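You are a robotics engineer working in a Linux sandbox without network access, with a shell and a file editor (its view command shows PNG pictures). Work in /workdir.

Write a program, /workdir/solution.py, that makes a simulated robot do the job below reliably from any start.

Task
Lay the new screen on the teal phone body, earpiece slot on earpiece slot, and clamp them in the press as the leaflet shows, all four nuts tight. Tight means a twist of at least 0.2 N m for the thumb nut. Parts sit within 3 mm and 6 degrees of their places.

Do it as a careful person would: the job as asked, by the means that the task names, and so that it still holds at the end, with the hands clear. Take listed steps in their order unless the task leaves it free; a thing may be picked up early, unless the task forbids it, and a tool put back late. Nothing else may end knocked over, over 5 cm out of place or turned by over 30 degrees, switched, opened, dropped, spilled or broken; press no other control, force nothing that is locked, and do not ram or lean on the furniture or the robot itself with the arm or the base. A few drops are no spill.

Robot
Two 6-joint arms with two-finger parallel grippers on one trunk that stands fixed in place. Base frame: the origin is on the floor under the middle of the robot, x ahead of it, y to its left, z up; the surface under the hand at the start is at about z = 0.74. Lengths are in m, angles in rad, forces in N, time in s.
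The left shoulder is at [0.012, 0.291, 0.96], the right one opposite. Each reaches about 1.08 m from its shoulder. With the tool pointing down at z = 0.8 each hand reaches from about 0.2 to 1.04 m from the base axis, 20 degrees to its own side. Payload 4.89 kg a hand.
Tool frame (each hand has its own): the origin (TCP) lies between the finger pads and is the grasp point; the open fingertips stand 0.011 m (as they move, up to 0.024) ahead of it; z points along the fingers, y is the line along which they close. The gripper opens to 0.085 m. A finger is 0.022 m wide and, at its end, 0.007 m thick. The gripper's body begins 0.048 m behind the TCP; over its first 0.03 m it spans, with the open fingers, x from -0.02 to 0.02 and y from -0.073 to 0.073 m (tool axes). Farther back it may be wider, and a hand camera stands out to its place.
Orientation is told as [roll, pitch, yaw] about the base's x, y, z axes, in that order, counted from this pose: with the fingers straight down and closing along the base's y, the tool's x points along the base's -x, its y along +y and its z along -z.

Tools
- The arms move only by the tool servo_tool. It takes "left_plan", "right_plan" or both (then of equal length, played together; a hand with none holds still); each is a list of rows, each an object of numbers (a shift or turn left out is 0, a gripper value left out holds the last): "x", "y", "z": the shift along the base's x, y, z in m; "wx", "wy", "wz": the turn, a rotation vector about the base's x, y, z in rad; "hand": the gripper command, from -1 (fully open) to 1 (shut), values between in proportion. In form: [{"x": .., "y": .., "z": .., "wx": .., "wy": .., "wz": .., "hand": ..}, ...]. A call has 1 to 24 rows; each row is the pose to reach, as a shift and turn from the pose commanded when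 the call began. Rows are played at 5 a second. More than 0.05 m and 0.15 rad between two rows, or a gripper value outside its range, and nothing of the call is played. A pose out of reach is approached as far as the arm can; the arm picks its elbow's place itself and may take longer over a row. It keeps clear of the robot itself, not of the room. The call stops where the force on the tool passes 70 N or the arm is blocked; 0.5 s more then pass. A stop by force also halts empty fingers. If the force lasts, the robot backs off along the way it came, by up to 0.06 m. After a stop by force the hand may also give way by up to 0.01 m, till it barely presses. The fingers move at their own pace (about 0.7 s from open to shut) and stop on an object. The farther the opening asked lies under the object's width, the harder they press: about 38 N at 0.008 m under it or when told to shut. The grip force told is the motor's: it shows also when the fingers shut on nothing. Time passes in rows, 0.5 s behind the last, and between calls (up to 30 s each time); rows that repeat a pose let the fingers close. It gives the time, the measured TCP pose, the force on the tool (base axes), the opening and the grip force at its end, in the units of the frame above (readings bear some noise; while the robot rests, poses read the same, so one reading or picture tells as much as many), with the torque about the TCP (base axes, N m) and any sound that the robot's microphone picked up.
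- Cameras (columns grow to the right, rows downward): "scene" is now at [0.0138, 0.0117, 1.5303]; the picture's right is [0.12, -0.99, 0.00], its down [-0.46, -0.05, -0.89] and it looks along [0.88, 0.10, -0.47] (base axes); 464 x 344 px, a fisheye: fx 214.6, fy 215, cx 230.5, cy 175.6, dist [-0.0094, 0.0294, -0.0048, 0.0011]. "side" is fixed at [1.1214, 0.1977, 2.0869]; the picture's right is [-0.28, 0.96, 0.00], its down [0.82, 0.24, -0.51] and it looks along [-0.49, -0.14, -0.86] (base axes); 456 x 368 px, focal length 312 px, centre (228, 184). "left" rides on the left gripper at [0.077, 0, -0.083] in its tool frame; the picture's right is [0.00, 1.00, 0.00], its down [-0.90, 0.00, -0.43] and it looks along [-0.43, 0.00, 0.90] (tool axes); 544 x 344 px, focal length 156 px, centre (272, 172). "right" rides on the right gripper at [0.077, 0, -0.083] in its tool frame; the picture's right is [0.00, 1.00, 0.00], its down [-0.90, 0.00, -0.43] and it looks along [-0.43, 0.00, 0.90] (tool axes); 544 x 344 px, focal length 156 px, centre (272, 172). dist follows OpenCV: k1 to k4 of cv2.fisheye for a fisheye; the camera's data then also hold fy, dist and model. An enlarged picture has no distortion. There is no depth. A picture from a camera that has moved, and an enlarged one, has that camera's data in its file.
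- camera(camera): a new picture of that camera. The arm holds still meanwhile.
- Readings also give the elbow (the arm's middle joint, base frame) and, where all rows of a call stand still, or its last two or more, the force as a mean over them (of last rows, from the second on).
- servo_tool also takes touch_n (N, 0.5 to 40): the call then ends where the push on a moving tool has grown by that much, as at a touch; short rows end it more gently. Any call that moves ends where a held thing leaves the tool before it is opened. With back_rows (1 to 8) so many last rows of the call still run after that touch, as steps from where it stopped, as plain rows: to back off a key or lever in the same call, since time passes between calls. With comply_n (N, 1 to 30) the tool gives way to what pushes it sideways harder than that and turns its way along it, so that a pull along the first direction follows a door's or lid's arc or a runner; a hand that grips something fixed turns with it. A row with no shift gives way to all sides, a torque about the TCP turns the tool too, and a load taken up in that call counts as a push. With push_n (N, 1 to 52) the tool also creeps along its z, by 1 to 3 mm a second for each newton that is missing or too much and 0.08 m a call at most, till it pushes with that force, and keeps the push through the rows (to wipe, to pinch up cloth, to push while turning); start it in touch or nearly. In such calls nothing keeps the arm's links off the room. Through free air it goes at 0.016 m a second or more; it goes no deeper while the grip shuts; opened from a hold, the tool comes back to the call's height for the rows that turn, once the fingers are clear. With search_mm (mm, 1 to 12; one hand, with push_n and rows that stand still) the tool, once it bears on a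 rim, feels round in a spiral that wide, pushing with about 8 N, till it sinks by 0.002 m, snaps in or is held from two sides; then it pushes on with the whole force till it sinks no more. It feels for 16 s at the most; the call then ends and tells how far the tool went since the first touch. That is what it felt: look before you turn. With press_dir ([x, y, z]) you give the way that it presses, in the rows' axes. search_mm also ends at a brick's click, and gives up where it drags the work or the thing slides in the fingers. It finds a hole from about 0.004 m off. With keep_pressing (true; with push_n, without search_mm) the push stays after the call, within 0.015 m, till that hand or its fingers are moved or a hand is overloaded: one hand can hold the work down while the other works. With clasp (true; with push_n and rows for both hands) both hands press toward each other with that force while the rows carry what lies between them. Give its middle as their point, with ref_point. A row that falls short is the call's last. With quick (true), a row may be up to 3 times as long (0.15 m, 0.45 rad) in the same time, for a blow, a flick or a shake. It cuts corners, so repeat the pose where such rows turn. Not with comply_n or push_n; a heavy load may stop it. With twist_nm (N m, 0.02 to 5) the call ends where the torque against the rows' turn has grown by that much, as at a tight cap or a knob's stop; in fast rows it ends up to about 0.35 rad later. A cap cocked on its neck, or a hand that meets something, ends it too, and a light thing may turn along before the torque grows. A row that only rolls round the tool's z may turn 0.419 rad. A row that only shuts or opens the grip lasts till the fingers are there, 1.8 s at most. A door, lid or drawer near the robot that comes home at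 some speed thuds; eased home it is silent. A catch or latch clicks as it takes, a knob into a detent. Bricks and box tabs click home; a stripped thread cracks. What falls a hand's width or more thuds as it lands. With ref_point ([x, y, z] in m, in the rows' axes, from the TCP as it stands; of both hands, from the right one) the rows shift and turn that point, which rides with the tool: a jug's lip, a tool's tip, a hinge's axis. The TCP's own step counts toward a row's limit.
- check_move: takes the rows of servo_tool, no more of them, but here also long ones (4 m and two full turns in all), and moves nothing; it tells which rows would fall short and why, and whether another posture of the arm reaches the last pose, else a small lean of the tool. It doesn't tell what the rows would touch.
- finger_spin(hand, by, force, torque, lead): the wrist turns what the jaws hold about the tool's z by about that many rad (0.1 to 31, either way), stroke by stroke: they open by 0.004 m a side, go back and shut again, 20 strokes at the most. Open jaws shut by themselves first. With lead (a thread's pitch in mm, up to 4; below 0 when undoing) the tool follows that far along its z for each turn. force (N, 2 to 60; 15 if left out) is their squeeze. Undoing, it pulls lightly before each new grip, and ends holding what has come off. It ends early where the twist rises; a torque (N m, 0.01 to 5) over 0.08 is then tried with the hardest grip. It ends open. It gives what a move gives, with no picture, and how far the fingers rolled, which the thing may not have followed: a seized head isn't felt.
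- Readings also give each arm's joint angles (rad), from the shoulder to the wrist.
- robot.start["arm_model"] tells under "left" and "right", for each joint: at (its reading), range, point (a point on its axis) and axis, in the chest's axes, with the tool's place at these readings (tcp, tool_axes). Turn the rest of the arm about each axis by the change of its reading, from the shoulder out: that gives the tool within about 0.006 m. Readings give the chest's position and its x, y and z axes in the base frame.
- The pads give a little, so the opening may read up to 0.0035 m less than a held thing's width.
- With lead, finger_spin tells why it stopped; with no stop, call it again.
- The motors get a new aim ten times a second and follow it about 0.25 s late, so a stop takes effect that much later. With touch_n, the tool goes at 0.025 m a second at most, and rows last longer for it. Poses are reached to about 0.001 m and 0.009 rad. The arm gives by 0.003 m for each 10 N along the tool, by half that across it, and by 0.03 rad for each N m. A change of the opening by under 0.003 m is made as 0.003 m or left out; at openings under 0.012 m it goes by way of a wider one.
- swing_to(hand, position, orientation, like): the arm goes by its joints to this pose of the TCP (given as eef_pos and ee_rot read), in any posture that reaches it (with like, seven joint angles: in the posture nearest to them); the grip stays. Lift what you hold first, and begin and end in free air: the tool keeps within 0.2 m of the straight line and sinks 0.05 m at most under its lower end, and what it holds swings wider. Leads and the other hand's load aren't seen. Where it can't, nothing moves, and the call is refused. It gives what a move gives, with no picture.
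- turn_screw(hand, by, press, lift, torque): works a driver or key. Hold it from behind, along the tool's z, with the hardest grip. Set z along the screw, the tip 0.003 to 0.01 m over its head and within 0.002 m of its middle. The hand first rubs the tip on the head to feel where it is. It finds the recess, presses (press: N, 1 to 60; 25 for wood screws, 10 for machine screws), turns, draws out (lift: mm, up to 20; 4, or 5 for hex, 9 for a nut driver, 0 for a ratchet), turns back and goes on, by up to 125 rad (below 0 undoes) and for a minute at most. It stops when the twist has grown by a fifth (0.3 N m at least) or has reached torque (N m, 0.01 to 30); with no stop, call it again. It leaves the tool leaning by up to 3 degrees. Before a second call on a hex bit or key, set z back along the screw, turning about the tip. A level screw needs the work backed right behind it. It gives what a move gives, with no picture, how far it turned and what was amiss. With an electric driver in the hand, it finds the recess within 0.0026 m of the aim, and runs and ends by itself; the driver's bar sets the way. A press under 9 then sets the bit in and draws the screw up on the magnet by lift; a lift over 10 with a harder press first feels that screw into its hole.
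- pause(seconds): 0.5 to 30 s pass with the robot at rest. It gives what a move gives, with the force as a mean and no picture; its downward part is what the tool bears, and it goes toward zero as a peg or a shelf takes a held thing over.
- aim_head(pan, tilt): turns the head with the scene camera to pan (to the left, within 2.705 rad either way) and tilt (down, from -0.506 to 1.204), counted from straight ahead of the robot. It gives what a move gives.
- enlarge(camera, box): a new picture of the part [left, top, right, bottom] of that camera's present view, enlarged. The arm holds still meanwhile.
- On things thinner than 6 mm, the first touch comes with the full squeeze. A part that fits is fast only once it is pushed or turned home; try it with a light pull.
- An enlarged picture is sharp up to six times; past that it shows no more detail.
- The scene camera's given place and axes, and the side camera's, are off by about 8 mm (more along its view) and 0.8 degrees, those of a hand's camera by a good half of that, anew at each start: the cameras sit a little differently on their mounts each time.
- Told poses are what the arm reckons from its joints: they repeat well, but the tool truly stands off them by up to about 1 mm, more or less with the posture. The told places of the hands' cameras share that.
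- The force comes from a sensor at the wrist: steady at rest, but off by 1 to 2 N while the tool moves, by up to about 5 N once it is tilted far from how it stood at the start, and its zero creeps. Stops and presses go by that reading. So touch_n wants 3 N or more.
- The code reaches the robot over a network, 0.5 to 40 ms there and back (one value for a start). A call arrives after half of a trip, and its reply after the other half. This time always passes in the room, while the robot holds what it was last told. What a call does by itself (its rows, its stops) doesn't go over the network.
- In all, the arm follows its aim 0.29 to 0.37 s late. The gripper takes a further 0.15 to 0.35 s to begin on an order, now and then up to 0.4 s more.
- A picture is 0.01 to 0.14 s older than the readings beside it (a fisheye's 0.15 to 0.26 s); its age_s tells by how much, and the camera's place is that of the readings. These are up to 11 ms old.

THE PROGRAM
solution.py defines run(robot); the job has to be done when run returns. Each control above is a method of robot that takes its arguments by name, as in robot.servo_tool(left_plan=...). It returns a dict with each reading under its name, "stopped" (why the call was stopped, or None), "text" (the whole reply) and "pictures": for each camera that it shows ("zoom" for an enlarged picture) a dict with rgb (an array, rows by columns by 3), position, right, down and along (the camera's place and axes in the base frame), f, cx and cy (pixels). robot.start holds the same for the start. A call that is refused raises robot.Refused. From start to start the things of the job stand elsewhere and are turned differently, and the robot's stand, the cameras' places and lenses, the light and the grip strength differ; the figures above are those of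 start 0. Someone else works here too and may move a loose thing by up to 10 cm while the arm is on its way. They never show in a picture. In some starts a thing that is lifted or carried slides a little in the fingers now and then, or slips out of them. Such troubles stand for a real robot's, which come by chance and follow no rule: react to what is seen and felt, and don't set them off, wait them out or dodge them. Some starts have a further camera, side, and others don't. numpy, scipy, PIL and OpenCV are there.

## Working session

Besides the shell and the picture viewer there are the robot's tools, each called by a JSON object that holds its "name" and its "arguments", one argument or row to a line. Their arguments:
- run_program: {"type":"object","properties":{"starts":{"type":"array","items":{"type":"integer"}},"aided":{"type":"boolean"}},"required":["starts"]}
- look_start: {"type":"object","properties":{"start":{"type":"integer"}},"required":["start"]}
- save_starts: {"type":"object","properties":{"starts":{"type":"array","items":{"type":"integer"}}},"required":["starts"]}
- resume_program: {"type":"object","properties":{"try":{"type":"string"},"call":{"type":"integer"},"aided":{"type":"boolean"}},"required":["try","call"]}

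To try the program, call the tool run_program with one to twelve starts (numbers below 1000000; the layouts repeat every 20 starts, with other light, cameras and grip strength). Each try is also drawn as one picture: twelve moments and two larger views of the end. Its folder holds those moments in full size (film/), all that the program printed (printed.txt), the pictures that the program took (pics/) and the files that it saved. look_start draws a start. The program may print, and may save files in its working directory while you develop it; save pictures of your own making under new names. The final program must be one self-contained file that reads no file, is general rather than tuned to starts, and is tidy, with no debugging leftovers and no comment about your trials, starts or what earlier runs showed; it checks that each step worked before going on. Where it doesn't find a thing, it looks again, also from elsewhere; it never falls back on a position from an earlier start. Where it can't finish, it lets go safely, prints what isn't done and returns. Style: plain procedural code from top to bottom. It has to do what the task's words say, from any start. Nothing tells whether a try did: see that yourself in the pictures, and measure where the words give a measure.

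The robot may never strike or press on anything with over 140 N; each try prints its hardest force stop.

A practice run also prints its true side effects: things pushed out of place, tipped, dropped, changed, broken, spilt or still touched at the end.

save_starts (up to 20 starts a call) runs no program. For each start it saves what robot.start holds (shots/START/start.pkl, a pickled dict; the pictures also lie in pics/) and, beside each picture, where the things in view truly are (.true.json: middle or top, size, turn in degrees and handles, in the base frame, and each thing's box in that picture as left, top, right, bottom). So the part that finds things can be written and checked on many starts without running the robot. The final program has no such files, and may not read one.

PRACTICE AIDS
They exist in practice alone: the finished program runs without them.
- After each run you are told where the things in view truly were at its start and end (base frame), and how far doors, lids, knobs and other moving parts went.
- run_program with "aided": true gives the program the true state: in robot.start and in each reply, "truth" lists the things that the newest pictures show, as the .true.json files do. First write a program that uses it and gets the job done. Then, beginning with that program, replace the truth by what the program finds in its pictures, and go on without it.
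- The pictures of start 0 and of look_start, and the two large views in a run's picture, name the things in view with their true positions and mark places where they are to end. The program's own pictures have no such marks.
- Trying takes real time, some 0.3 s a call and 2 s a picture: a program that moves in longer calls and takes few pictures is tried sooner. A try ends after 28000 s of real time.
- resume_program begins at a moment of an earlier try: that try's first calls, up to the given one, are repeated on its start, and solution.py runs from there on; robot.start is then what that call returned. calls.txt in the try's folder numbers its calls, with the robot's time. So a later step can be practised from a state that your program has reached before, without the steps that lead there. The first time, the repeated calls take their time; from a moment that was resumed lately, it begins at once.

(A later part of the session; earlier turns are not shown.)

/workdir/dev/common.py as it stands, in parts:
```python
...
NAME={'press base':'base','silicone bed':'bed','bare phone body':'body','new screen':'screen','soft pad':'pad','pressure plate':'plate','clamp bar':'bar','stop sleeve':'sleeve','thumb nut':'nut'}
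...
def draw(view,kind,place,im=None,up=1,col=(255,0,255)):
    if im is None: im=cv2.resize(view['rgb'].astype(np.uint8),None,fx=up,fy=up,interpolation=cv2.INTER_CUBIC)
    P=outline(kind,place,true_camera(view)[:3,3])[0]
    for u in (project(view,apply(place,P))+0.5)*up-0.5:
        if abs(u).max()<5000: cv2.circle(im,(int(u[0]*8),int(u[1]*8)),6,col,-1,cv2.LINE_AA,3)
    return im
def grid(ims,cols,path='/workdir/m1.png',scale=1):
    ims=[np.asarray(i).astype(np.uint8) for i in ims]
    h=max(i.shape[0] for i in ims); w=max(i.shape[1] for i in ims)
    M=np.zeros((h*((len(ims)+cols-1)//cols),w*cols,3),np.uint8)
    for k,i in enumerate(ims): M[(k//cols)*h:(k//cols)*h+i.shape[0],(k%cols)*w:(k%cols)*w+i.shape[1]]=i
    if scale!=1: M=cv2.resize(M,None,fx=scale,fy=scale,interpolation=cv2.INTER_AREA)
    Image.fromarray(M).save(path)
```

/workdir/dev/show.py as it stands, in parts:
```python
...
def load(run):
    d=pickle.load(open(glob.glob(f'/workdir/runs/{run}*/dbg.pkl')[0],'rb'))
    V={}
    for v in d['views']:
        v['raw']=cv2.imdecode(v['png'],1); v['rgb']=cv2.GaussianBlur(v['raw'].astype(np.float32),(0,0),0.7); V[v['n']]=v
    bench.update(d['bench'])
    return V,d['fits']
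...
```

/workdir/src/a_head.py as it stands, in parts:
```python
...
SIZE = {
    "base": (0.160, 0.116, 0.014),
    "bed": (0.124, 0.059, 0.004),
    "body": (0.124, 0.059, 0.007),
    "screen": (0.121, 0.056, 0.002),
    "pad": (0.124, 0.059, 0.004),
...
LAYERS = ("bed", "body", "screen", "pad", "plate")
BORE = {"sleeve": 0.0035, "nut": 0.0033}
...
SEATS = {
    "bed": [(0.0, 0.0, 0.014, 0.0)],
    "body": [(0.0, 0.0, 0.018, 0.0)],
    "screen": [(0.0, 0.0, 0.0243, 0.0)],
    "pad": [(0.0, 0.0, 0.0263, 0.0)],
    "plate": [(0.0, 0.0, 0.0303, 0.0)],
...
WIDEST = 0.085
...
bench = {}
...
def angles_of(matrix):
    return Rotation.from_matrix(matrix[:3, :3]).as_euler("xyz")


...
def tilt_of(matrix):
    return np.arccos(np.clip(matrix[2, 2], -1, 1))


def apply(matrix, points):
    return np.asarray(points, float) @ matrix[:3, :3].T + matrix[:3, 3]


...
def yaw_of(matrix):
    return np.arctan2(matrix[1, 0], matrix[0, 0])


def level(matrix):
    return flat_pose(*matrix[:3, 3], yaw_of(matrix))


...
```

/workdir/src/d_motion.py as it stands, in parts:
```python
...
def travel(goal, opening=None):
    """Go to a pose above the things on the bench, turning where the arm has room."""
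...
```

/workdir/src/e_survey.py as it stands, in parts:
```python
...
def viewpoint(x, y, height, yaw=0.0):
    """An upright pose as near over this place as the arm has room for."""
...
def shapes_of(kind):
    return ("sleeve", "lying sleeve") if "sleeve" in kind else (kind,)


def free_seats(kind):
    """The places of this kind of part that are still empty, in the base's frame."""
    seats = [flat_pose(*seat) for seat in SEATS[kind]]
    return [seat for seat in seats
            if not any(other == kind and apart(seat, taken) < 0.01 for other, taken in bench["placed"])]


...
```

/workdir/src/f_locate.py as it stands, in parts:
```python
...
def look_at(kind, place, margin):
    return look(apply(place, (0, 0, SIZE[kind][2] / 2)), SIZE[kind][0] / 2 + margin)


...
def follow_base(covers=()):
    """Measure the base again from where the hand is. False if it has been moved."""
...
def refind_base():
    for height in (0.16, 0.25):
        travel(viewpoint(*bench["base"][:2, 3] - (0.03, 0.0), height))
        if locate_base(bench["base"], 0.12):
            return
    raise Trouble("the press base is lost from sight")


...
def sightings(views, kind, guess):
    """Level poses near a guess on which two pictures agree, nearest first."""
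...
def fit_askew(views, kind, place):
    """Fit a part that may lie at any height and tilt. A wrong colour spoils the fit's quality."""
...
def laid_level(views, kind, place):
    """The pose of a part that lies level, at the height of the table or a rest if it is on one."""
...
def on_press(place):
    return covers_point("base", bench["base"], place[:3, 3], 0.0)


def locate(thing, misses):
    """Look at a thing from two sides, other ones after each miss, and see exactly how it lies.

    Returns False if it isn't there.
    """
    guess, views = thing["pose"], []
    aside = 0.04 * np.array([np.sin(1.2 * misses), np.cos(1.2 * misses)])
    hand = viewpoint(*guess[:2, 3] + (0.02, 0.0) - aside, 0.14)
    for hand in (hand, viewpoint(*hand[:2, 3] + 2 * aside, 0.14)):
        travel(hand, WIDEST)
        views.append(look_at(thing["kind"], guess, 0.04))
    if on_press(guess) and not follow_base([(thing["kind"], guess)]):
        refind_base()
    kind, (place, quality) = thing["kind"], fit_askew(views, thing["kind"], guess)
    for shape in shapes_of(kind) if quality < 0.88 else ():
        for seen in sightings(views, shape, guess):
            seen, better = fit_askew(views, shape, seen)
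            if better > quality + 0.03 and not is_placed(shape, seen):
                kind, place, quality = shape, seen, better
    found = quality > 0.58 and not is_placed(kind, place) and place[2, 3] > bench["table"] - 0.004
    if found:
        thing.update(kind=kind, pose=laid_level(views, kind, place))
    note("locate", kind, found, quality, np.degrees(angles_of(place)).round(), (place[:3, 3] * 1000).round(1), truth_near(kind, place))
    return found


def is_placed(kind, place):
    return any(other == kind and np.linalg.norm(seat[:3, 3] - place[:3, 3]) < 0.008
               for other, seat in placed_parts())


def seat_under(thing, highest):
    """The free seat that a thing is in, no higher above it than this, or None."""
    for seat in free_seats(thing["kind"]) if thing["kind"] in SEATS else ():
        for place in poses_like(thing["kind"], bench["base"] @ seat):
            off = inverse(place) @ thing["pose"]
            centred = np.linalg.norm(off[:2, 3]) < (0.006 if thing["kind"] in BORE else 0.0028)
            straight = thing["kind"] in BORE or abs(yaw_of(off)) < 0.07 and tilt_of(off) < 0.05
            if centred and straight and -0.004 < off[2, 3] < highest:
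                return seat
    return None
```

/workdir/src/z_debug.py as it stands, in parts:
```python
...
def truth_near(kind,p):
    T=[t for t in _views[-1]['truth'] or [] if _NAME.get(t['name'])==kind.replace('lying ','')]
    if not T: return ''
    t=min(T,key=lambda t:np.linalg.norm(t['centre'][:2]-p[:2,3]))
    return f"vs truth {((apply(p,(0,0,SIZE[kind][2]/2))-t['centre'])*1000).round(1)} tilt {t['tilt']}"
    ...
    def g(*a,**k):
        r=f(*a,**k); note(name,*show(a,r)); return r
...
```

```bash
cd /workdir; cat src/g_handle.py
```

```text
# ---------------------------------------------------------- moving one part

def free_rests(thing):
    """Poses for a thing on the wooden rests that are empty by now; a lying sleeve stands there."""
    kind = thing["kind"].replace("lying ", "")
    others = [other["pose"][:3, 3] for other in bench["loose"] if other is not thing]
    goals = [goal for rest in bench["rests"] if not any(covers_point("bed", rest, other, 0.012) for other in others)
             for goal in poses_like(kind if kind in BORE else "pad", rest)
             if crowding(goal @ grips(kind)[0][1], 0.03, []) < np.inf]
    if kind == thing["kind"]:
        return goals
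    return [goal @ pose((0, 0, 0.0128), (0, pitch, 0)) @ pose((0, 0, -SIZE[kind][1] / 2))
            for goal in goals for pitch in np.radians((-80, 80))]


def choose_grip(thing):
    """A grip on a thing and where to bring it: (grip, goal), or None if the hand has no room.

    A thing that lies askew, or that only a leaning hand can reach, first goes to an empty rest.
    """
    kind = thing["kind"]
    goals = poses_like(kind, bench["base"] @ free_seats(kind)[0]) if kind in SEATS else []
    ready = tilt_of(thing["pose"]) < 0.01 and not has_fallen(thing)
    plan = plan_grip(thing, goals if ready else [], True) or plan_grip(thing, free_rests(thing), False)
    return plan or (plan_grip(thing, goals, False) if kind in LAYERS and tilt_of(thing["pose"]) < 0.01 else None)


def pushes(thing):
    """The free ways to push a thing along, shortest first, as (hand behind it, opening, end pose)."""
    kind, place = thing["kind"], level(thing["pose"])
    blocks = blocks_around(thing, place)
    rim = apply(place, rectangle(0, *SIZE[kind][:2], 0.0, 0.001)[:, :3])
    for distance, way in product((0.02, 0.04, 0.06, 0.09), range(0, 360, 30 if kind in BORE else 90)):
        frame = place @ flat_pose(0, 0, 0, np.radians(way))
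        depth, face = SIZE[kind][:2] if way % 180 == 0 else SIZE[kind][1::-1]
        shift = pose(distance * frame[:3, 0])
        swept = np.vstack([rim + share * shift[:3, 3] for share in np.linspace(0.2, 1, 9)])
        if hand_room(swept, blocks) < min(0.003, hand_room(rim, blocks) - 0.001):
            continue
        best, lowest = None, np.inf
        for lean, turn in product(LEANS, (0, 180, 90, 270)):
            opening = 0.0 if turn % 180 else min(0.45 * face, 0.04)
            behind = depth / 2 + 0.015 + SIZE[kind][2] * abs(np.tan(lean))
            hand = frame @ fingers_at(-behind, 0.002, lean, np.radians(turn), opening)
            cost = 2 * abs(lean) + (opening == 0) + crowding(shift @ hand, opening, blocks)
            cost += crowding(hand, opening, blocks + [block(kind, place)]) if cost < lowest else 0.0
            if cost < lowest:
                best, lowest = (hand, opening, shift @ place), cost
        if best is not None:
            yield best


def plan_push(thing, further):
    """A push after which, with so many further ones, the fingers fit round a thing; or None."""
    place = thing["pose"]
    for hand, opening, end in pushes(thing):
        thing["pose"] = end
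        plan = plan_push(thing, further - 1) if further else choose_grip(thing)
        thing["pose"] = place
        if plan is not None:
            return hand, opening, end
    return None


def push(thing):
    plan = plan_push(thing, 0) or plan_push(thing, 1) or plan_push(thing, 2)
    if plan is None:
        raise Trouble(f"the hand has no room to take the {thing['kind']}")
    hand, opening, end = plan
    note("push", np.degrees(angles_of(hand)).round(), end[:2, 3] - thing["pose"][:2, 3])
    if travel(at_height(hand, travel_height()), opening) and lower(hand, overshoot=0.0) < 0.003:
        way = end[:3, 3] - thing["pose"][:3, 3]
        way *= 1 + 0.004 / np.linalg.norm(way)
        play(path(hand_now(), pose(way) @ hand_now(), 0.005), touch_n=6)
        move(pose(-0.01 * way / np.linalg.norm(way)) @ hand_now())
        thing["pose"] = end
    rise(travel_height())


def holding(kind):
    return -0.006 < opening_now() - SIZE[kind][1] < 0.003 and arm["reply"]["right_grasp_force"] > 4


def slide_slack(kind):
    return 0.005, 0.0005, 0.005, 0.0, 0.15, 0.0 if kind in BORE else 0.01


def pick(thing, grip, exactly):
    """Grip a thing and lift it. Returns how it is held, or None.

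    That is its pose in the hand and, if it has to be known exactly, the pose that the
    camera alone gives for it.
    """
    kind, place = thing["kind"], grip_frame(thing)
    hand = place @ grip
    if not travel(at_height(backed(hand, 0.02), max(travel_height(), hand[2, 3] + 0.04)), opening_for(kind)):
        return None
    gap = lower(hand, overshoot=0.002 * has_fallen(thing))
    if gap > max(0.002, 0.001 - GRIP_HEIGHT[kind]):
        note("blocked", gap)
        return None
    if not arm["reply"]["stopped"]:
        settle(hand, 0.0009)
    set_opening(SIZE[kind][1] - 0.008)
    if not holding(kind):
        note("missed", kind)
        return None
    arm["taken at"] = hand_now()
    held = {"pose": inverse(hand_now()) @ place}
    if exactly:
        place = flat_pose(*place[:3, 3], yaw_of(hand if kind in BORE else place))
        views = [look_at(kind, place, 0.012)]
        place, quality = fit(views, kind, place, level_slack(kind, 0.003), 0.003)
        if quality < 0.45:
            return None
        seen, _ = fit(views, kind, place, slide_slack(kind), 0.002)
        held = {"pose": inverse(hand_now()) @ place, "seen": inverse(hand_now()) @ seen}
    rise(max(travel_height() + 0.005, hand[2, 3] + 0.05))
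    note("lifted", kind)
    return held


def follow_slide(kind, held):
    """Look at the held part, and update how it is held if it has slid in the fingers."""
    before = hand_now() @ held["seen"]
    view = look_at(kind, before, 0.014)
    now, quality = fit([view], kind, before, slide_slack(kind), 0.003)
    for x, z in ((0, -0.006), (-0.004, 0), (0.004, 0), (-0.008, 0), (0.008, 0)):
        if quality < 0.9:
            other, better = fit([view], kind, before @ pose((x, 0, z)), slide_slack(kind), 0.003)
            if better > quality + 0.07:
                now, quality = other, better
    points, _ = outline(kind, before, true_camera(view)[:3, 3])
    shift = np.linalg.norm(project(view, apply(now, points)) - project(view, apply(before, points)), axis=1)
    shift = shift.mean() / view["f"] * np.linalg.norm(true_camera(view)[:3, 3] - now[:3, 3])
    note("slide", kind, quality, shift * 1000, (inverse(before) @ now)[:3, 3] * 1000, np.degrees(angles_of(inverse(before) @ now)[1]))
    if quality > 0.5 and shift > 0.0006:
        seen = inverse(hand_now()) @ now
        held.update(pose=seen @ inverse(held["seen"]) @ held["pose"], seen=seen)


def let_go(kind):
    """Open the fingers a little and take the hand up."""
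    if opening_now() < opening_for(kind) - 0.003:
        set_opening(opening_for(kind))
    arm["taken at"] = None
    rise(travel_height() + 0.005)


def carry(thing, held, goal):
    """Bring the held thing over a goal. If it is lost on the way, note where."""
    hover = at_height(goal, bench["table"] + STUD_TOP + 0.022) @ inverse(held["pose"])
    arrived = holding(thing["kind"]) and travel(hover)
    if not holding(thing["kind"]):
        thing["pose"] = level(at_height(hand_now() @ held["pose"], bench["table"] + BOARD_HEIGHT))
    return arrived and holding(thing["kind"])


def set_aside(thing, held, goal):
    if carry(thing, held, goal):
        lower(goal @ inverse(held["pose"]))
        thing["pose"] = goal
        if thing["kind"] == "lying sleeve":
            thing.update(kind="sleeve", pose=flat_pose(*apply(goal, (0, 0, 0.008))[:2], bench["table"] + REST_HEIGHT))


def sink(kind, hand):
    """Lower the held part into the press, to this pose of the hand. True if it got there.

    The pins' cones guide a layer in. A part with a bore feels round for its stud.
    """
    if kind in LAYERS and kind != "screen":
        gap = lower(hand, overshoot=0.0, force=20, comply_n=1.5)
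    else:
        gap = lower(hand, overshoot=0.003 if kind in ("bar", "nut") else 0.0)
    note("put", kind, gap)
    enough = 0.0012 if kind == "nut" else 0.002
    if gap > enough and kind not in LAYERS and holding(kind):
        call("servo_tool", right_plan=[{"z": 0.0}] * 3, push_n=6, search_mm=3)
        gap = hand_now()[2, 3] - hand[2, 3]
        note("search", gap, arm["reply"]["stopped"])
    return gap < enough


def put(thing, held, seat):
    """Bring the held thing down into its seat on the base, a nut onto the tip of its stud.

    Returns whether it is there and still held. If it won't go in, it is put back.
    """
    kind = thing["kind"]
    for _ in range(5):
        if not carry(thing, held, bench["base"] @ seat):
            return False
        follow_slide(kind, held)
        if not follow_base([(kind, hand_now() @ held["pose"])]):
            refind_base()
            continue
        goal = bench["base"] @ seat
        settle(at_height(goal, bench["table"] + STUD_TOP + 0.005) @ inverse(held["pose"]), 0.0005)
        if kind in LAYERS:
            goal = raised(goal, -GRIP_HEIGHT[kind])
        if kind == "nut":
            goal = at_height(goal, bench["table"] + STUD_TOP - 0.002)
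        hand = goal @ inverse(held["pose"])
        if kind == "sleeve":
            hand = at_height(hand, bench["table"] + STACK_TOP + fingertip(0.016) + 0.0015)
        arrived = sink(kind, hand)
        if holding(kind) and kind not in BORE:
            follow_slide(kind, held)
            off = inverse(goal) @ hand_now() @ held["pose"]
            note("off", off[:3, 3] * 1000, np.degrees(angles_of(off)))
            arrived &= np.linalg.norm(off[:2, 3]) < 0.005 and off[2, 3] < 0.003 and tilt_of(off) < 0.05
        if arrived or not holding(kind):
            thing["pose"] = bench["base"] @ seat
            return holding(kind)
    set_aside(thing, held, thing["pose"])
    return False


# ------------------------------------------------------------------ the nuts

def around_nut(x, y, yaw):
    """The hand round a nut on its stud, with the fingertips just over the bar."""
    return flat_pose(x, y, bench["table"] + SEATS["nut"][0][2] + 0.0035 + fingertip(0.025), yaw)


def turn_hand(by):
    move(hand_now() @ flat_pose(0, 0, 0, -by))


def tighten():
    """Give the nut between the fingers a last turn. Returns the greatest twist felt.

    The fingers first slip lightly round the knurl to where it is narrowest. A hard
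    grip just past that place holds best, and can't cam the nut backward.
    """
    x, y = hand_now()[:2, 3]
    move(around_nut(x, y, arm_heading(hand_now()) + 0.6))
    zero = call("pause", seconds=1.0)["right_ft_torque"][2]
    set_opening(SIZE["nut"][1] - 0.005)
    widths = []
    for _ in range(10):
        turn_hand(0.08)
        widths.append((opening_now(), yaw_of(hand_now())))
    set_opening(opening_for("nut"))
    narrowest = min(widths)[0]
    yaw = [yaw for width, yaw in widths if width < narrowest + 0.0001][-1]
    move(around_nut(x, y, yaw - 0.04))
    set_opening(0.0)
    twists = [0.0]
    while holding("nut") and len(twists) < 16 and max(twists) < TWIST_WANTED and opening_now() < narrowest + 0.0015:
        turn_hand(0.05)
        twists.append(arm["reply"]["right_ft_torque"][2] - zero)
    note("tighten", [round(w * 1000, 1) for w, _ in widths], np.round(twists, 2))
    set_opening(opening_for("nut"))
    return max(twists)


def screw_down():
    """Run the nut between the fingers down its stud. True once it is felt to be tight."""
    for strokes in (1,) + (3,) * 9:
        reply = call("finger_spin", hand="right", by=2.6 * strokes, torque=0.08, lead=PITCH_MM)
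        note("spin", hand_now()[:3, 3], arm["reply"]["text"].split("head pan")[-1].replace("\n", " "))
        if opening_now() < SIZE["nut"][1] - 0.006:
            break
        stopped = reply["stopped"]
        move(around_nut(*hand_now()[:2, 3], yaw_of(hand_now())))
        if stopped and tighten() > TWIST_NEEDED:
            return True
    return False


def regrip_nut(thing):
    """Put the open fingers round a nut that is on its stud."""
    hand = around_nut(*thing["pose"][:2, 3], 0.0)
    return travel(at_height(hand, travel_height() + 0.005), opening_for("nut")) and lower(hand, 0.0) < 0.002


# ----------------------------------------------------------------- the job

def next_loose(kind):
    """The part of this kind to take next, or None if none is known."""
    things = [thing for thing in bench["loose"] if thing["kind"] in shapes_of(kind)]
    return min(things, default=None, key=lambda thing: (
        not on_press(thing["pose"]), len(things) > 1 and choose_grip(thing) is None, apart(thing["pose"], bench["base"])))


def bring(thing):
    """Take a thing to its seat, or to where it can be taken better."""
    plan = choose_grip(thing)
    if plan is None:
        push(thing)
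        return
    kind, (grip, goal) = thing["kind"], plan
    note("plan", kind, np.degrees(angles_of(grip_frame(thing) @ grip)).round(), goal[:3, 3])
    held = pick(thing, grip, on_press(goal))
    if held is None or not holding(kind):
        bench["failed"].append(grip_frame(thing) @ grip)
    elif not on_press(goal):
        set_aside(thing, held, goal)
    else:
        goal = goal @ flat_pose(0, 0, 0, yaw_of(grip) if kind in BORE else 0.0)
        if put(thing, held, inverse(bench["base"]) @ goal) and kind == "nut":
            thing["tight"] = screw_down()
    let_go(kind)


def assemble(kind):
    """Do one step of the leaflet. A part counts as placed once it is seen in its seat."""
    misses = 0
    for _ in range(14 + 6 * len(SEATS[kind])):
        thing = next_loose(kind)
        if thing is None or not locate(thing, misses):
            if thing is not None and not thing.get("handled"):
                bench["mistaken"] = bench["mistaken"][-2:] + [(kind, thing["pose"])]
            survey(misses)
            misses += 1
            continue
        thing["handled"], misses = True, 0
        seat = seat_under(thing, 0.004 if kind == "sleeve" else 0.0025)
        if seat is not None and (kind != "nut" or thing.get("tight")):
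            bench["loose"] = [other for other in bench["loose"] if other is not thing]
            bench["placed"].append((kind, seat))
            note("PLACED", kind)
            if not free_seats(kind):
                return
        elif kind == "nut" and seat_under(thing, 0.009) is not None:
            thing["tight"] = regrip_nut(thing) and screw_down()
            let_go(kind)
        else:
            bring(thing)
    raise Trouble(f"the {kind} is not in its place")


def put_back():
    """Set down whatever is still held where it was taken from."""
    if arm["taken at"] is not None:
        travel(at_height(arm["taken at"], travel_height() + 0.005))
        lower(arm["taken at"])
        set_opening(min(opening_now() + 0.01, WIDEST))


def run(robot):
    arm.update({"robot": robot, "reply": robot.start, "taken at": None})
    arm["camera"] = inverse(hand_now()) @ told_camera(robot.start["pictures"]["right"])
    bench.update(table=0.74, mount=np.zeros(6), white=np.zeros(3), wall=-0.62, leaflet=([0.0], [2.0]),
                 loose=[], placed=[], rests=[], mistaken=[], failed=[])
    try:
        get_ready()
        for kind in SEATS:
            assemble(kind)
        print("Done: the screen is clamped and all four nuts are tight.")
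    except (Trouble, robot.Refused) as trouble:
        missing = ", ".join(kind for kind in SEATS if free_seats(kind))
        print(f"Not done: {trouble}. Still to be fitted: {missing}.")
        put_back()
    rise(bench["table"] + 0.2)
```

```bash
cd /workdir; cat src/z_debug.py; ls dev runs; cat dev/opt_drop.py; cat dev/t_fallen.py; cat dev/drops.sh dev/lg.sh; cat dev/show.py
```

```text
# ------------------------------------------------------------------- debug
import pickle as _pk
_NAME={'press base':'base','silicone bed':'bed','bare phone body':'body','new screen':'screen','soft pad':'pad','pressure plate':'plate','clamp bar':'bar','stop sleeve':'sleeve','thumb nut':'nut'}
_all=open('all.txt','w'); _log=open('log.txt','w'); _n=[0]; _fits=[]; _views=[]
np.set_printoptions(precision=4,suppress=True,linewidth=170)
def note(*a):
    r=arm["reply"]
    print(f"[{_n[0]} t{r['t']:.0f}]",*[round(float(x),4) if isinstance(x,(float,np.floating)) else x for x in a],
          f"| w {r['right_grip_width']} g {r['right_grasp_force']}",file=_log,flush=True)
_call=call
def call(tool,**k):
    r=_call(tool,**k); _n[0]+=1
    if tool not in('camera','enlarge'):
        print(_n[0],tool,{a:(len(b) if 'plan' in a else b) for a,b in k.items()},r['right_eef_pos'],r['right_ee_rot'],r['right_ft_force'],r['right_grip_width'],r['right_grasp_force'],r['stopped'],file=_all,flush=True)
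        if r.get('stopped') and 'as much as was asked' not in str(r['stopped']): note('STOP',tool,str(r['stopped'])[:200],r['right_eef_pos'])
        for l in r['text'].split('\n'):
            if 'sound' in l or 'heard' in l: note('SOUND',l)
    return r
_mv=make_view
def make_view(picture,hand,opening):
    if opening==0.0: return _mv(picture,hand,opening)
    v=_mv(picture,hand,opening); v['n']=_n[0]; v['truth']=arm['reply'].get('truth')
    d={k:x for k,x in v.items() if k!='rgb'}; d['png']=cv2.imencode('.png',picture['rgb'])[1]; _views.append(d)
    return v
def truth_near(kind,p):
    T=[t for t in _views[-1]['truth'] or [] if _NAME.get(t['name'])==kind.replace('lying ','')]
    if not T: return ''
    t=min(T,key=lambda t:np.linalg.norm(t['centre'][:2]-p[:2,3]))
    return f"vs truth {((apply(p,(0,0,SIZE[kind][2]/2))-t['centre'])*1000).round(1)} tilt {t['tilt']}"
_fit=fit
def fit(views,kind,place,slack,reach=0.004,covers=()):
    p,q=_fit(views,kind,place,slack,reach,covers)
    _fits.append(dict(n=views[-1]['n'],ns=[v['n'] for v in views],kind=kind,guess=place,slack=slack,reach=reach,covers=covers,pose=p,q=q,mount=bench['mount'],white=bench['white']))
    d=inverse(place)@p
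    note('fit',kind,f"q {q:.2f} d {(d[:3,3]*1000).round(2)} {np.degrees(angles_of(d)).round(1)}",truth_near(kind,p))
    return p,q
def _wrap(name,show):
    f=globals()[name]
    def g(*a,**k):
        r=f(*a,**k); note(name,*show(a,r)); return r
    globals()[name]=g
_wrap('calibrate',lambda a,r:(r,bench['mount']))
_wrap('feel_table',lambda a,r:(r,bench['table']))
_wrap('find_wall',lambda a,r:(bench['wall'],))
_wrap('survey',lambda a,r:(' '.join(f"{t['kind'][:3]}{t['pose'][0,3]*1000:.0f},{t['pose'][1,3]*1000:.0f}" for t in bench['loose']),))
_wrap('follow_base',lambda a,r:(r,))
import os as _os
#OPTIONS
_run=run
def run(robot):
    try: _run(robot)
    finally: _pk.dump(dict(views=_views,fits=_fits,bench=bench),open('dbg.pkl','wb'))
dev:
ba0.py
colstat.py
common.py
drops.sh
e1.py
e2.py
e3.py
exp_head.py
lg.sh
lib0.py
mkexp.py
mont.py
opt_drop.py
opt_flat.py
show.py
t_cal.py
t_det.py
t_edge.py
t_fallen.py
t_fit.py
t_model.py
t_moved.py
t_neg.py
t_neg2.py
t_nut.py
t_orth.py
t_plan.py
t_prof.py
t_refit.py
t_room.py
vis0.py
walls.py

runs:
002_start0
003_start0
004_start0
005_start20
005_start21
005_start22
005_start23
005_start24
005_start25
005_start26
005_start27
005_start28
005_start29
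005_start30
005_start31
006_start22
007_start22
008_start22
009_start22
010_start22
011_start26
012_start26
013_start26
014_start26
015_start26
016_start26
017_start26
018_start26
019_start29
019_start36
019_start42
019_start46
020_start40
020_start43
020_start44
020_start53
020_start55
020_start59
021_start60
021_start61
021_start62
021_start63
021_start65
021_start67
021_start68
021_start69
022_start62
023_start60
023_start63
023_start65
023_start68
023_start69
023_start71
# practice only: drop things on the way, skip the screwing
import random as _r
_state={'rng':None,'dropped':{}}
_carry=carry
def carry(thing,held,goal):
    if _state['rng'] is None: _state['rng']=_r.Random(int(bench['base'][0,3]*1e6)); _state['mode']=MODE or _state['rng'].choice(['layers','small'])
    rng=_state['rng']; k=thing['kind']
    want=(k in LAYERS) if _state['mode']=='layers' else k in ('sleeve','bar','nut')
    key=(k,len(bench['placed']))
    if want and on_press(goal) and key not in _state['dropped'] and holding(k) and rng.random()<PROB:
        _state['dropped'][key]=1
        hover=at_height(goal,bench['table']+STUD_TOP+0.022)@inverse(held['pose'])
        P=path(hand_now(),hover); n=rng.randrange(0,len(P)+1)
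        start=hand_now(); rows=[]
        for i,hand in enumerate(P[:20]+[P[:20][-1]]):
            turn=Rotation.from_matrix(hand[:3,:3]@start[:3,:3].T).as_rotvec()
            rows.append(dict(zip(("x","y","z","wx","wy","wz"),np.r_[hand[:3,3]-start[:3,3],turn].tolist())))
            if i>=n-1: rows[-1]['hand']=grip_value(SIZE[k][1]+0.008)
            if i>=n+3: break
        call('servo_tool',right_plan=rows); set_opening(SIZE[k][1]-0.008)
        note('INJECT DROP',k,n,len(P),hand_now()[:3,3])
        view=look_wide()
        note('TRUTH',[(np.round(t['centre'],3).tolist(),t['yaw'],t['tilt']) for t in view['truth'] or [] if _NAME.get(t['name'])==k])
    return _carry(thing,held,goal)
def screw_down():
    call('finger_spin',hand='right',by=2.6,torque=0.08,lead=1.0); return True
_seat_under=seat_under
def seat_under(thing,highest): return _seat_under(thing,0.009 if thing['kind']=='nut' and thing.get('tight') else highest)
SEATS['nut']=[(x,y,0.049,0.0) for x,y,_,_ in SEATS['nut']]
_assemble=assemble
def assemble(kind):
    if _state.get('mode')=='layers' and kind not in LAYERS: return
    try: _assemble(kind)
    except Trouble as t:
        note('TROUBLE',t); print('TROUBLE',t)
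        if kind in LAYERS or kind!='nut': raise
from show import *
import re
def note(*a): pass
for r in sorted(glob.glob(f'/workdir/runs/{sys.argv[1]}*')):
    V,F=load(r.split('/')[-1]); bench.setdefault('failed',[])
    if 'TROUBLE' not in open(r+'/log.txt').read(): continue
    kind=[k for k in SEATS if free_seats(k)][0]
    t=next_loose(kind); t0=time.time()
    if t is None: continue
    out=[]
    for k in range(3):
        p=choose_grip(t)
        if p is None: out.append('NONE'); break
        h=t['pose']@p[0]; w,hh=SIZE[kind][1:]
        tips=[[(x, y, -fingertip(w)) for x in (-0.011, 0.011)] for y in (-w / 2, w / 2)]
        out.append(f"rel {np.degrees(angles_of(p[0])).round()} x {apply(p[0],(0,0,-0.02))[0]*1000:.0f} bite {((hh-apply(p[0],tips)[...,2].min(axis=1))*1000).round(1)}"); bench['failed'].append(h)
    print(r[-7:],kind,np.degrees(angles_of(t['pose'])).round(),out,round(time.time()-t0,1))
#!/bin/bash
for r in /workdir/runs/$1*; do echo == ${r##*/}; /workdir/dev/lg.sh ${r##*/} 190 | grep "TRUTH\|PLACED\|blocked\|missed\|left the\|False\|push\|TROUBLE\|lying" | sed 's/| w.*//; s/ t[0-9]*\]/]/' | awk '/PLACED/{printf "%s%s%s ", $1,"+",$3; nl=1; next} {if(nl)print ""; nl=0; print}' | head -${2:-30}; echo; done
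#!/bin/bash
grep -v "\] fit \|follow_base True\|\] gripped\|find_wall\|feel_table True\|\] label\|calibrate True" /workdir/runs/$1*/log.txt | sed 's/; the commanded pose[^|[]*//; s/, tilt: [^]]*\]//; s/stopped in row//; s/(right hand)//; s/the twist at the wrist rose to the torque asked for/TWIST/g; s/it sank and bears again, or is held from two sides/SANK/g' | cut -c1-${2:-170}
from common import *
def load(run):
    d=pickle.load(open(glob.glob(f'/workdir/runs/{run}*/dbg.pkl')[0],'rb'))
    V={}
    for v in d['views']:
        v['raw']=cv2.imdecode(v['png'],1); v['rgb']=cv2.GaussianBlur(v['raw'].astype(np.float32),(0,0),0.7); V[v['n']]=v
    bench.update(d['bench'])
    return V,d['fits']
if __name__=='__main__':
    V,F=load(sys.argv[1]); ims=[]
    for n in map(int,sys.argv[2:]):
        n=min(V,key=lambda k:abs(k-n)); v=V[n]; im=v['raw'].copy()
        for f in F:
            if f['n']==n:
                draw(v,f['kind'],f['pose'],im)
                if f['kind']=='base':
                    for st in STUDS:
                        u=project(v,apply(f['pose'],[*st,STUD_TOP])); cv2.circle(im,(int(u[0]*8),int(u[1]*8)),8,(255,0,0),-1,cv2.LINE_AA,3)
        cv2.putText(im,str(n),(3,16),0,0.6,(255,255,0),2); ims.append(im)
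    grid(ims,3 if len(ims)!=4 else 2)
```

View /workdir/start0/pics/000_scene.png

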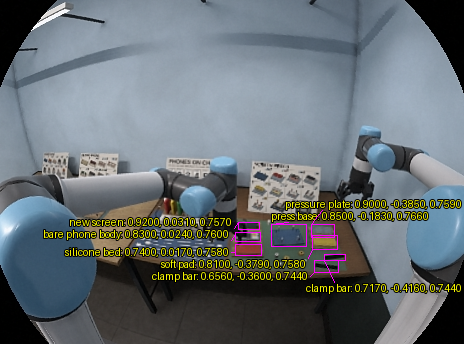

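```bash
cd /workdir; grep -n "" runs/023_start71/log.txt | tail -32 | cut -c1-200; cat dev/common.py; nproc
```

```text
491:[292 t484] fit plate q 0.09 d [ 4.61  1.27 -0.55] [-10.9  -0.3   0.7] vs truth [-21.7  59.6  -6.1] tilt 11 | w 0.0853 g 0.1
492:[292 t484] fit plate q 0.10 d [-1.44  0.28 -1.38] [-11.6  11.5  -3.6] vs truth [-26.7  56.5  -7.3] tilt 11 | w 0.0853 g 0.1
493:[292 t484] fit plate q 0.10 d [-0.87  1.27  1.4 ] [-0.2  4.3  0.2] vs truth [-25.1  57.6  -4.1] tilt 11 | w 0.0853 g 0.1
494:[292 t484] fit plate q 0.09 d [ 0.06 -0.01  1.72] [-6.1  2.1 -3.8] vs truth [-25.7  57.8  -4.1] tilt 11 | w 0.0853 g 0.1
495:[292 t484] fit plate q 0.08 d [ 2.79 -0.42  4.72] [-16.3  17.2  -2.3] vs truth [-25.   59.2  -0.8] tilt 11 | w 0.0853 g 0.1
496:[292 t484] fit plate q 0.20 d [-4.26 -2.44  7.43] [-14.7   4.9  -7.6] vs truth [-26.4  57.4   2.5] tilt 11 | w 0.0853 g 0.1
497:[292 t484] fit plate q 0.07 d [-0.51 -1.07 -5.25] [-2.1  3.3 -4.6] vs truth [-25.5  55.8 -11. ] tilt 11 | w 0.0853 g 0.1
498:[292 t484] fit plate q 0.07 d [-3.41  0.19  0.07] [-6.   5.5 -2.4] vs truth [-28.8  54.5  -6.5] tilt 11 | w 0.0853 g 0.1
499:[292 t484] fit plate q 0.18 d [-1.69  3.96  8.57] [-17.7  12.7   4.2] vs truth [-23.5  58.4   3.6] tilt 11 | w 0.0853 g 0.1
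500:[292 t484] fit plate q 0.12 d [-0.23  1.65 -0.45] [-1.4  6.8 -1.5] vs truth [-26.2  58.9  -7.4] tilt 11 | w 0.0853 g 0.1
501:[292 t484] fit plate q 0.08 d [ 0.76  5.15 -3.6 ] [ 1.  -9.1 -3.3] vs truth [-25.9  60.2 -11.8] tilt 11 | w 0.0853 g 0.1
502:[292 t484] fit plate q 0.17 d [-2.42  0.22  2.62] [-3.6  6.   0.8] vs truth [-27.1  59.4  -3.8] tilt 11 | w 0.0853 g 0.1
503:[292 t484] fit plate q 0.05 d [-2.63  6.2  12.34] [-8.2 18.1 -0.8] vs truth [-25.7  52.7   7.7] tilt 11 | w 0.0853 g 0.1
504:[292 t484] fit plate q 0.11 d [-5.84 -0.22 -5.97] [  1.7 -14.4   4.6] vs truth [-31.  56. -13.] tilt 11 | w 0.0853 g 0.1
505:[292 t484] fit plate q 0.11 d [-0.16 -0.12 -3.94] [ 5.1 -3.3 -6.8] vs truth [-25.9  56.2  -9.4] tilt 11 | w 0.0853 g 0.1
506:[292 t484] fit plate q 0.62 d [-0.28 -6.85 -8.27] [ 0.1  2.2 -4.7] vs truth [ 18.3  12.1 -13.8] tilt 11 | w 0.0853 g 0.1
507:[292 t484] fit plate q 0.61 d [-2.71 -6.85 -7.83] [-1.3 19.3 -5. ] vs truth [ 18.3  12.1 -13.8] tilt 11 | w 0.0853 g 0.1
508:[292 t484] fit plate q 0.33 d [  0.32  -7.87 -11.95] [ 0.4 -2.6 -7.7] vs truth [ 17.8   9.7 -17.1] tilt 11 | w 0.0853 g 0.1
509:[292 t484] fit plate q 0.27 d [-0.19 -0.54 -0.45] [ 15.9 -11.7   1.6] vs truth [12.8 15.2 -5.9] tilt 11 | w 0.0853 g 0.1
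510:[292 t484] fit plate q 0.31 d [ -5.67  -4.38 -17.87] [-8.8 13.9  1. ] vs truth [ 19.2  11.  -22.5] tilt 11 | w 0.0853 g 0.1
511:[292 t484] fit plate q 0.34 d [-17.31  -1.11  -3.57] [ 20.8 -18.   -4.3] vs truth [ 3.8  0.9 -3.4] tilt 11 | w 0.0853 g 0.1
512:[292 t484] fit plate q 0.46 d [-0.04 -2.05  1.68] [-9.2  0.7 -5.1] vs truth [15.1 14.6 -4.6] tilt 11 | w 0.0853 g 0.1
513:[292 t484] fit plate q 0.44 d [ 5.05 -2.65  0.19] [-11.2  17.6  -8.1] vs truth [18.2 18.4 -4.7] tilt 11 | w 0.0853 g 0.1
514:[292 t484] fit plate q 0.31 d [-3.74 -3.96 -2.94] [ -7.   -1.1 -11.4] vs truth [13.6 11.1 -8.5] tilt 11 | w 0.0853 g 0.1
515:[292 t484] fit plate q 0.32 d [ -4.65   1.64 -18.68] [11.8 -2.1 -2.4] vs truth [ 16.6   7.7 -22.1] tilt 11 | w 0.0853 g 0.1
516:[292 t484] fit plate q 0.33 d [ -5.32   1.18 -20.21] [ 6.1 15.2  2.7] vs truth [ 20.7  11.3 -23.9] tilt 11 | w 0.0853 g 0.1
517:[292 t484] fit plate q 0.36 d [  1.19   1.81 -21.38] [  7.9 -16.4  -7.7] vs truth [ 17.3   6.9 -24. ] tilt 11 | w 0.0853 g 0.1
518:[292 t484] fit plate q 0.13 d [-4.66 -0.69 -4.94] [-5.5 -2.6  2.9] vs truth [  9.4  12.7 -10.4] tilt 11 | w 0.0853 g 0.1
519:[292 t484] fit plate q 0.10 d [2.36 5.27 5.21] [-5.9  0.1 -6.3] vs truth [12.6 15.7  1.7] tilt 11 | w 0.0853 g 0.1
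520:[292 t484] fit plate q 0.16 d [ -2.46 -15.88  -6.71] [-9.6 -4.7  7.6] vs truth [ 18.8   5.8 -19.3] tilt 11 | w 0.0853 g 0.1
521:[292 t484] locate plate True 0.6167 [ 0.  2. 50.] [ 812.2 -313.9  740.2] vs truth [ 18.3  12.1 -13.8] tilt 11 | w 0.0853 g 0.1
522:[292 t484] TROUBLE the hand has no room to take the plate | w 0.0853 g 0.1
import pickle, json, glob, time, sys
from PIL import Image
exec(''.join(open(f).read() for f in sorted(glob.glob('/workdir/src/[a-y]_*.py'))))
np.set_printoptions(precision=4,suppress=True,linewidth=170)
bench.update(table=0.74,mount=np.zeros(6),white=np.zeros(3))
CAMERA=np.array([[0,0.9027,0.4303,-0.077],[1,0,0,0],[0,0.4303,-0.9027,0.083],[0,0,0,1]]); arm['camera']=CAMERA
NAME={'press base':'base','silicone bed':'bed','bare phone body':'body','new screen':'screen','soft pad':'pad','pressure plate':'plate','clamp bar':'bar','stop sleeve':'sleeve','thumb nut':'nut'}
def tpose(t): return flat_pose(*t['centre'][:2],t['foot_top_z'][0],np.radians(t['yaw']+(90 if t['name']=='clamp bar' else 0)))
def mv(pic,opening=0.085): return make_view(pic,told_camera(pic)@inverse(CAMERA),opening)
def loadpic(f):
    c={k:np.array(v) for k,v in json.load(open(f+'.json')).items()}; c['rgb']=np.array(Image.open(f+'.png').convert('RGB')); return c
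def draw(view,kind,place,im=None,up=1,col=(255,0,255)):
    if im is None: im=cv2.resize(view['rgb'].astype(np.uint8),None,fx=up,fy=up,interpolation=cv2.INTER_CUBIC)
    P=outline(kind,place,true_camera(view)[:3,3])[0]
    for u in (project(view,apply(place,P))+0.5)*up-0.5:
        if abs(u).max()<5000: cv2.circle(im,(int(u[0]*8),int(u[1]*8)),6,col,-1,cv2.LINE_AA,3)
    return im
def grid(ims,cols,path='/workdir/m1.png',scale=1):
    ims=[np.asarray(i).astype(np.uint8) for i in ims]
    h=max(i.shape[0] for i in ims); w=max(i.shape[1] for i in ims)
    M=np.zeros((h*((len(ims)+cols-1)//cols),w*cols,3),np.uint8)
    for k,i in enumerate(ims): M[(k//cols)*h:(k//cols)*h+i.shape[0],(k%cols)*w:(k%cols)*w+i.shape[1]]=i
    if scale!=1: M=cv2.resize(M,None,fx=scale,fy=scale,interpolation=cv2.INTER_AREA)
    Image.fromarray(M).save(path)
2
```

```bash
cd /workdir/dev; grep "locate\|survey\|TRUTH" ../runs/023_start71/log.txt | tail -5 | cut -c1-200; python3 - <<'E'
from show import *
V,F=load('023_start71')
ns=sorted(V)[-5:]
ims=[]
t=[t for t in bench['loose'] if t['kind']=='plate'][0]
for n in ns+[sorted(V)[-7]]:
    im=V[n]['raw'].copy(); draw(V[n],'plate',t['pose'],im); cv2.putText(im,str(n),(3,16),0,0.6,(255,255,0),2); ims.append(im)
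grid(ims,3)
E
```

```text
[255 t435] locate pad True 0.8917 [  0.   0. -89.] [621.2  15.5 755.8] vs truth [ 1.2  1.5 -0.2] tilt 0 | w 0.0853 g 0.1
[273 t460] locate pad True 0.8542 [ -1.   0. 175.] [ 745.4 -215.2  765.8] vs truth [ 1.4 -0.3 -0.2] tilt 0 | w 0.0848 g 0.2
[277 t463] locate plate True 0.8634 [-2.  1. 88.] [ 832.  -401.   755.7] vs truth [ 0.9  0.1 -0.3] tilt 0 | w 0.0848 g 0.1
[285 t478] TRUTH [([0.794, -0.326, 0.757], -130.0, 11)] | w 0.0515 g 0.0
[292 t484] locate plate True 0.6167 [ 0.  2. 50.] [ 812.2 -313.9  740.2] vs truth [ 18.3  12.1 -13.8] tilt 11 | w 0.0853 g 0.1
```

View /workdir/m1.png

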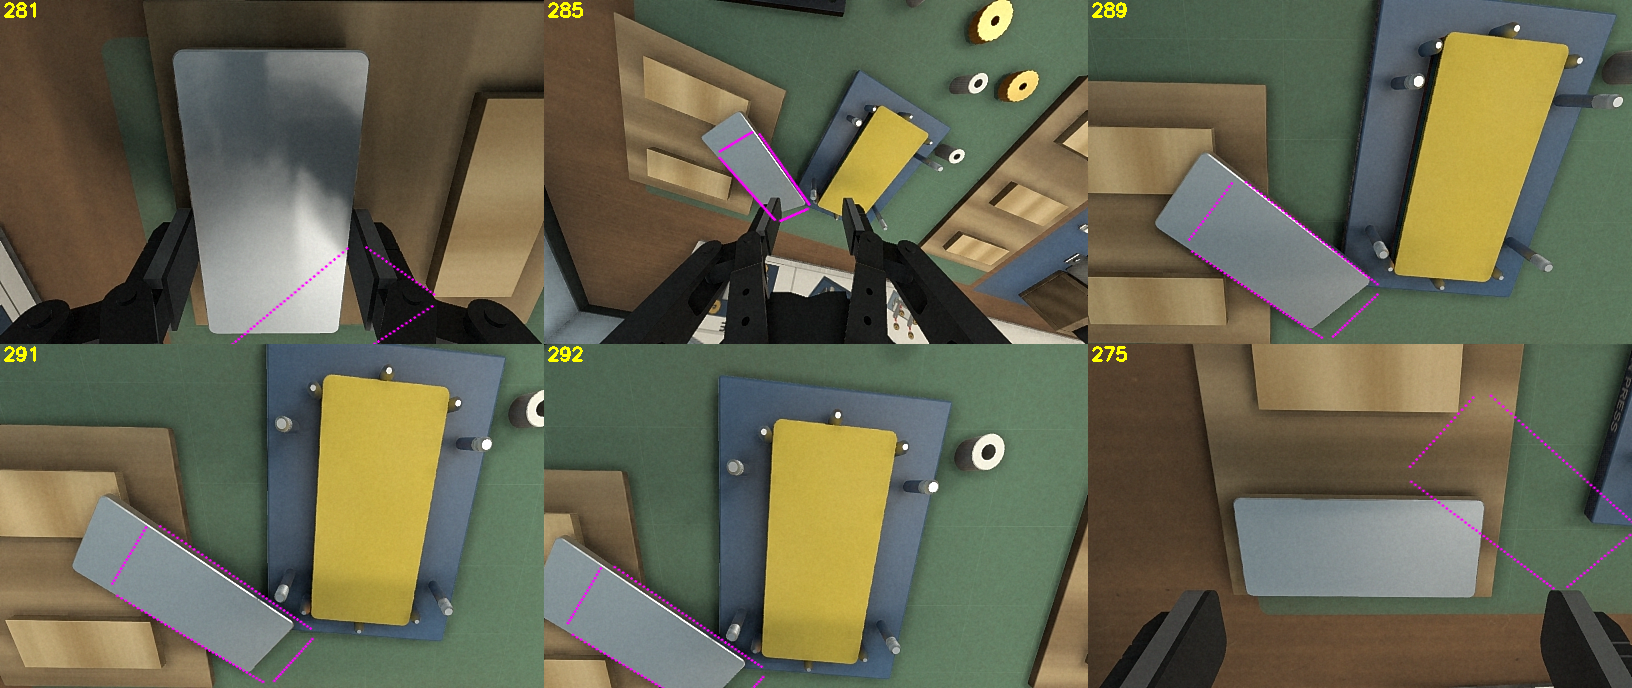

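```bash
cd /workdir; python3 - <<'E'
import re
s=open('src/f_locate.py').read()
old=s[s.index('def locate(thing, misses):'):s.index('def is_placed')]
new='''def recognise(views, kind, guess):
    """The best fit of a part near a guess, or in a seat close by: (shape, pose, quality)."""
    best = (kind, *fit_askew(views, kind, guess))
    if best[2] < 0.88:
        tries = [(shape, seen) for shape in shapes_of(kind) for seen in sightings(views, shape, guess)]
        tries += [(kind, bench["base"] @ seat) for seat in free_seats(kind) if kind in LAYERS and on_press(guess)]
        for shape, seen in tries:
            seen, quality = fit_askew(views, shape, seen)
            if quality > best[2] + 0.03 and not is_placed(shape, seen):
                best = shape, seen, quality
    return best


def locate(thing, misses):
    """Look at a thing from two sides, other ones after each miss, and see exactly how it lies.

    Returns False if it isn't there.
    """
    guess, views = thing["pose"], []
    aside = 0.04 * np.array([np.sin(1.2 * misses), np.cos(1.2 * misses)])
    hand = viewpoint(*guess[:2, 3] + (0.02, 0.0) - aside, 0.14)
    for hand in (hand, viewpoint(*hand[:2, 3] + 2 * aside, 0.14)):
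        travel(hand, WIDEST)
        views.append(look_at(thing["kind"], guess, 0.04))
    if on_press(guess) and not follow_base([(thing["kind"], guess)]):
        refind_base()
    kind, place, quality = recognise(views, thing["kind"], guess)
    found = quality > 0.58 and not is_placed(kind, place) and place[2, 3] > bench["table"] - 0.004
    if found:
        thing.update(kind=kind, pose=laid_level(views, kind, place))
    note("locate", kind, found, quality, np.degrees(angles_of(place)).round(), (place[:3, 3] * 1000).round(1), truth_near(kind, place))
    return found


'''
s=s.replace(old,new)
s=s.replace('''            straight = thing["kind"] in BORE or abs(yaw_of(off)) < 0.07 and tilt_of(off) < 0.05
''','''            flat = tilt_of(off) < (0.09 if thing["kind"] == "screen" else 0.05)
            straight = thing["kind"] in BORE or flat and abs(yaw_of(off)) < 0.07
''')
open('src/f_locate.py','w').write(s)
E
cat > dev/t_rec.py <<'E'
# replay all two-view looks of some runs through recognise()
from show import *
def note(*a): pass
if len(sys.argv)>2 and sys.argv[2]: exec(open(sys.argv[2]).read())
rows=[]
for r in sorted(x for p in sys.argv[1].split(',') for x in glob.glob(f'/workdir/runs/{p}*')):
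    if not glob.glob(r+'/dbg.pkl'): continue
    V,F=load(r.split('/')[-1]); seen=set(); placed=list(bench['placed'])
    for f in F:
        if len(f.get('ns',[]))!=2 or tuple(f['ns']) in seen: continue
        seen.add(tuple(f['ns'])); views=[V[n] for n in f['ns']]; k=f['kind']
        T=[t for t in views[-1]['truth'] or [] if NAME.get(t['name'])==k.replace('lying ','')]
        if not T: continue
        t=min(T,key=lambda t:np.linalg.norm(t['centre'][:2]-f['guess'][:2,3]))
        d0=np.linalg.norm(t['centre'][:2]-f['guess'][:2,3])
        b=[g for g in F if g['kind']=='base' and g['n']<=f['n']+1 and g['q']>0.6]
        bench['base']=level(b[-1]['pose']); bench['base'][2,3]=bench['table']; bench['placed']=[]; bench['white']=f['white']
        if k not in SEATS: k='sleeve' if 0 else k
        t0=time.time(); kk,p,q=recognise(views,k,f['guess']); dt=time.time()-t0
        e=(apply(p,(0,0,SIZE[kk][2]/2))-t['centre'])*1000
        rows.append((r[-11:],f['ns'][-1],k,kk,d0,t['tilt'],q,e,np.degrees(tilt_of(p)),dt))
        bad=np.linalg.norm(e)>4.5 or abs(np.degrees(tilt_of(p))-t['tilt'])>4 and kk==k and k not in BORE
        if (q>0.58 and bad) or (q<=0.58 and d0<0.05): print(r[-11:],f['ns'][-1],k,kk,f"d0 {d0*1000:.0f} tilt {t['tilt']} -> q {q:.2f} e {e.round(1)} tilt {np.degrees(tilt_of(p)):.0f}",'WRONG' if q>0.58 else 'miss',flush=True)
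print(len(rows),'looks; tilted',sum(r[5]>2 for r in rows),'found',sum(r[6]>0.58 for r in rows),'mean q',np.mean([r[6] for r in rows if r[6]>0.58]),'time',np.mean([r[-1] for r in rows]),np.max([r[-1] for r in rows]))
E
cd dev; time python3 t_rec.py 021,022,023
```

```text
021_start68 248 body body d0 26 tilt 41 -> q 0.03 e [-17.9 -16.    3.7] tilt 26 miss
023_start60 214 screen screen d0 2 tilt 1 -> q 0.87 e [-0.3 -0.4 -0. ] tilt 7 WRONG
023_start60 224 screen screen d0 40 tilt 1 -> q 0.86 e [-0.6 -0.4  0.1] tilt 6 WRONG
023_start60 313 screen screen d0 51 tilt 1 -> q 0.65 e [-0.3 -0.3 -0.3] tilt 5 WRONG
023_start60 342 screen screen d0 28 tilt 1 -> q 0.66 e [-0.9 -0.3  0.8] tilt 10 WRONG
023_start68 182 screen screen d0 13 tilt 5 -> q 0.52 e [-3.2 -9.2 10.4] tilt 13 miss
023_start69 314 plate plate d0 46 tilt 18 -> q 0.81 e [ 0.1 -0.3 -4.6] tilt 11 WRONG
023_start71 291 plate plate d0 62 tilt 11 -> q 0.62 e [ 18.3  12.1 -13.8] tilt 2 WRONG
325 looks; tilted 148 found 292 mean q 0.9168541761704055 time 0.8294361591339111 5.779855728149414
real	4m38.086s
user	4m36.826s
sys	0m1.041s
```

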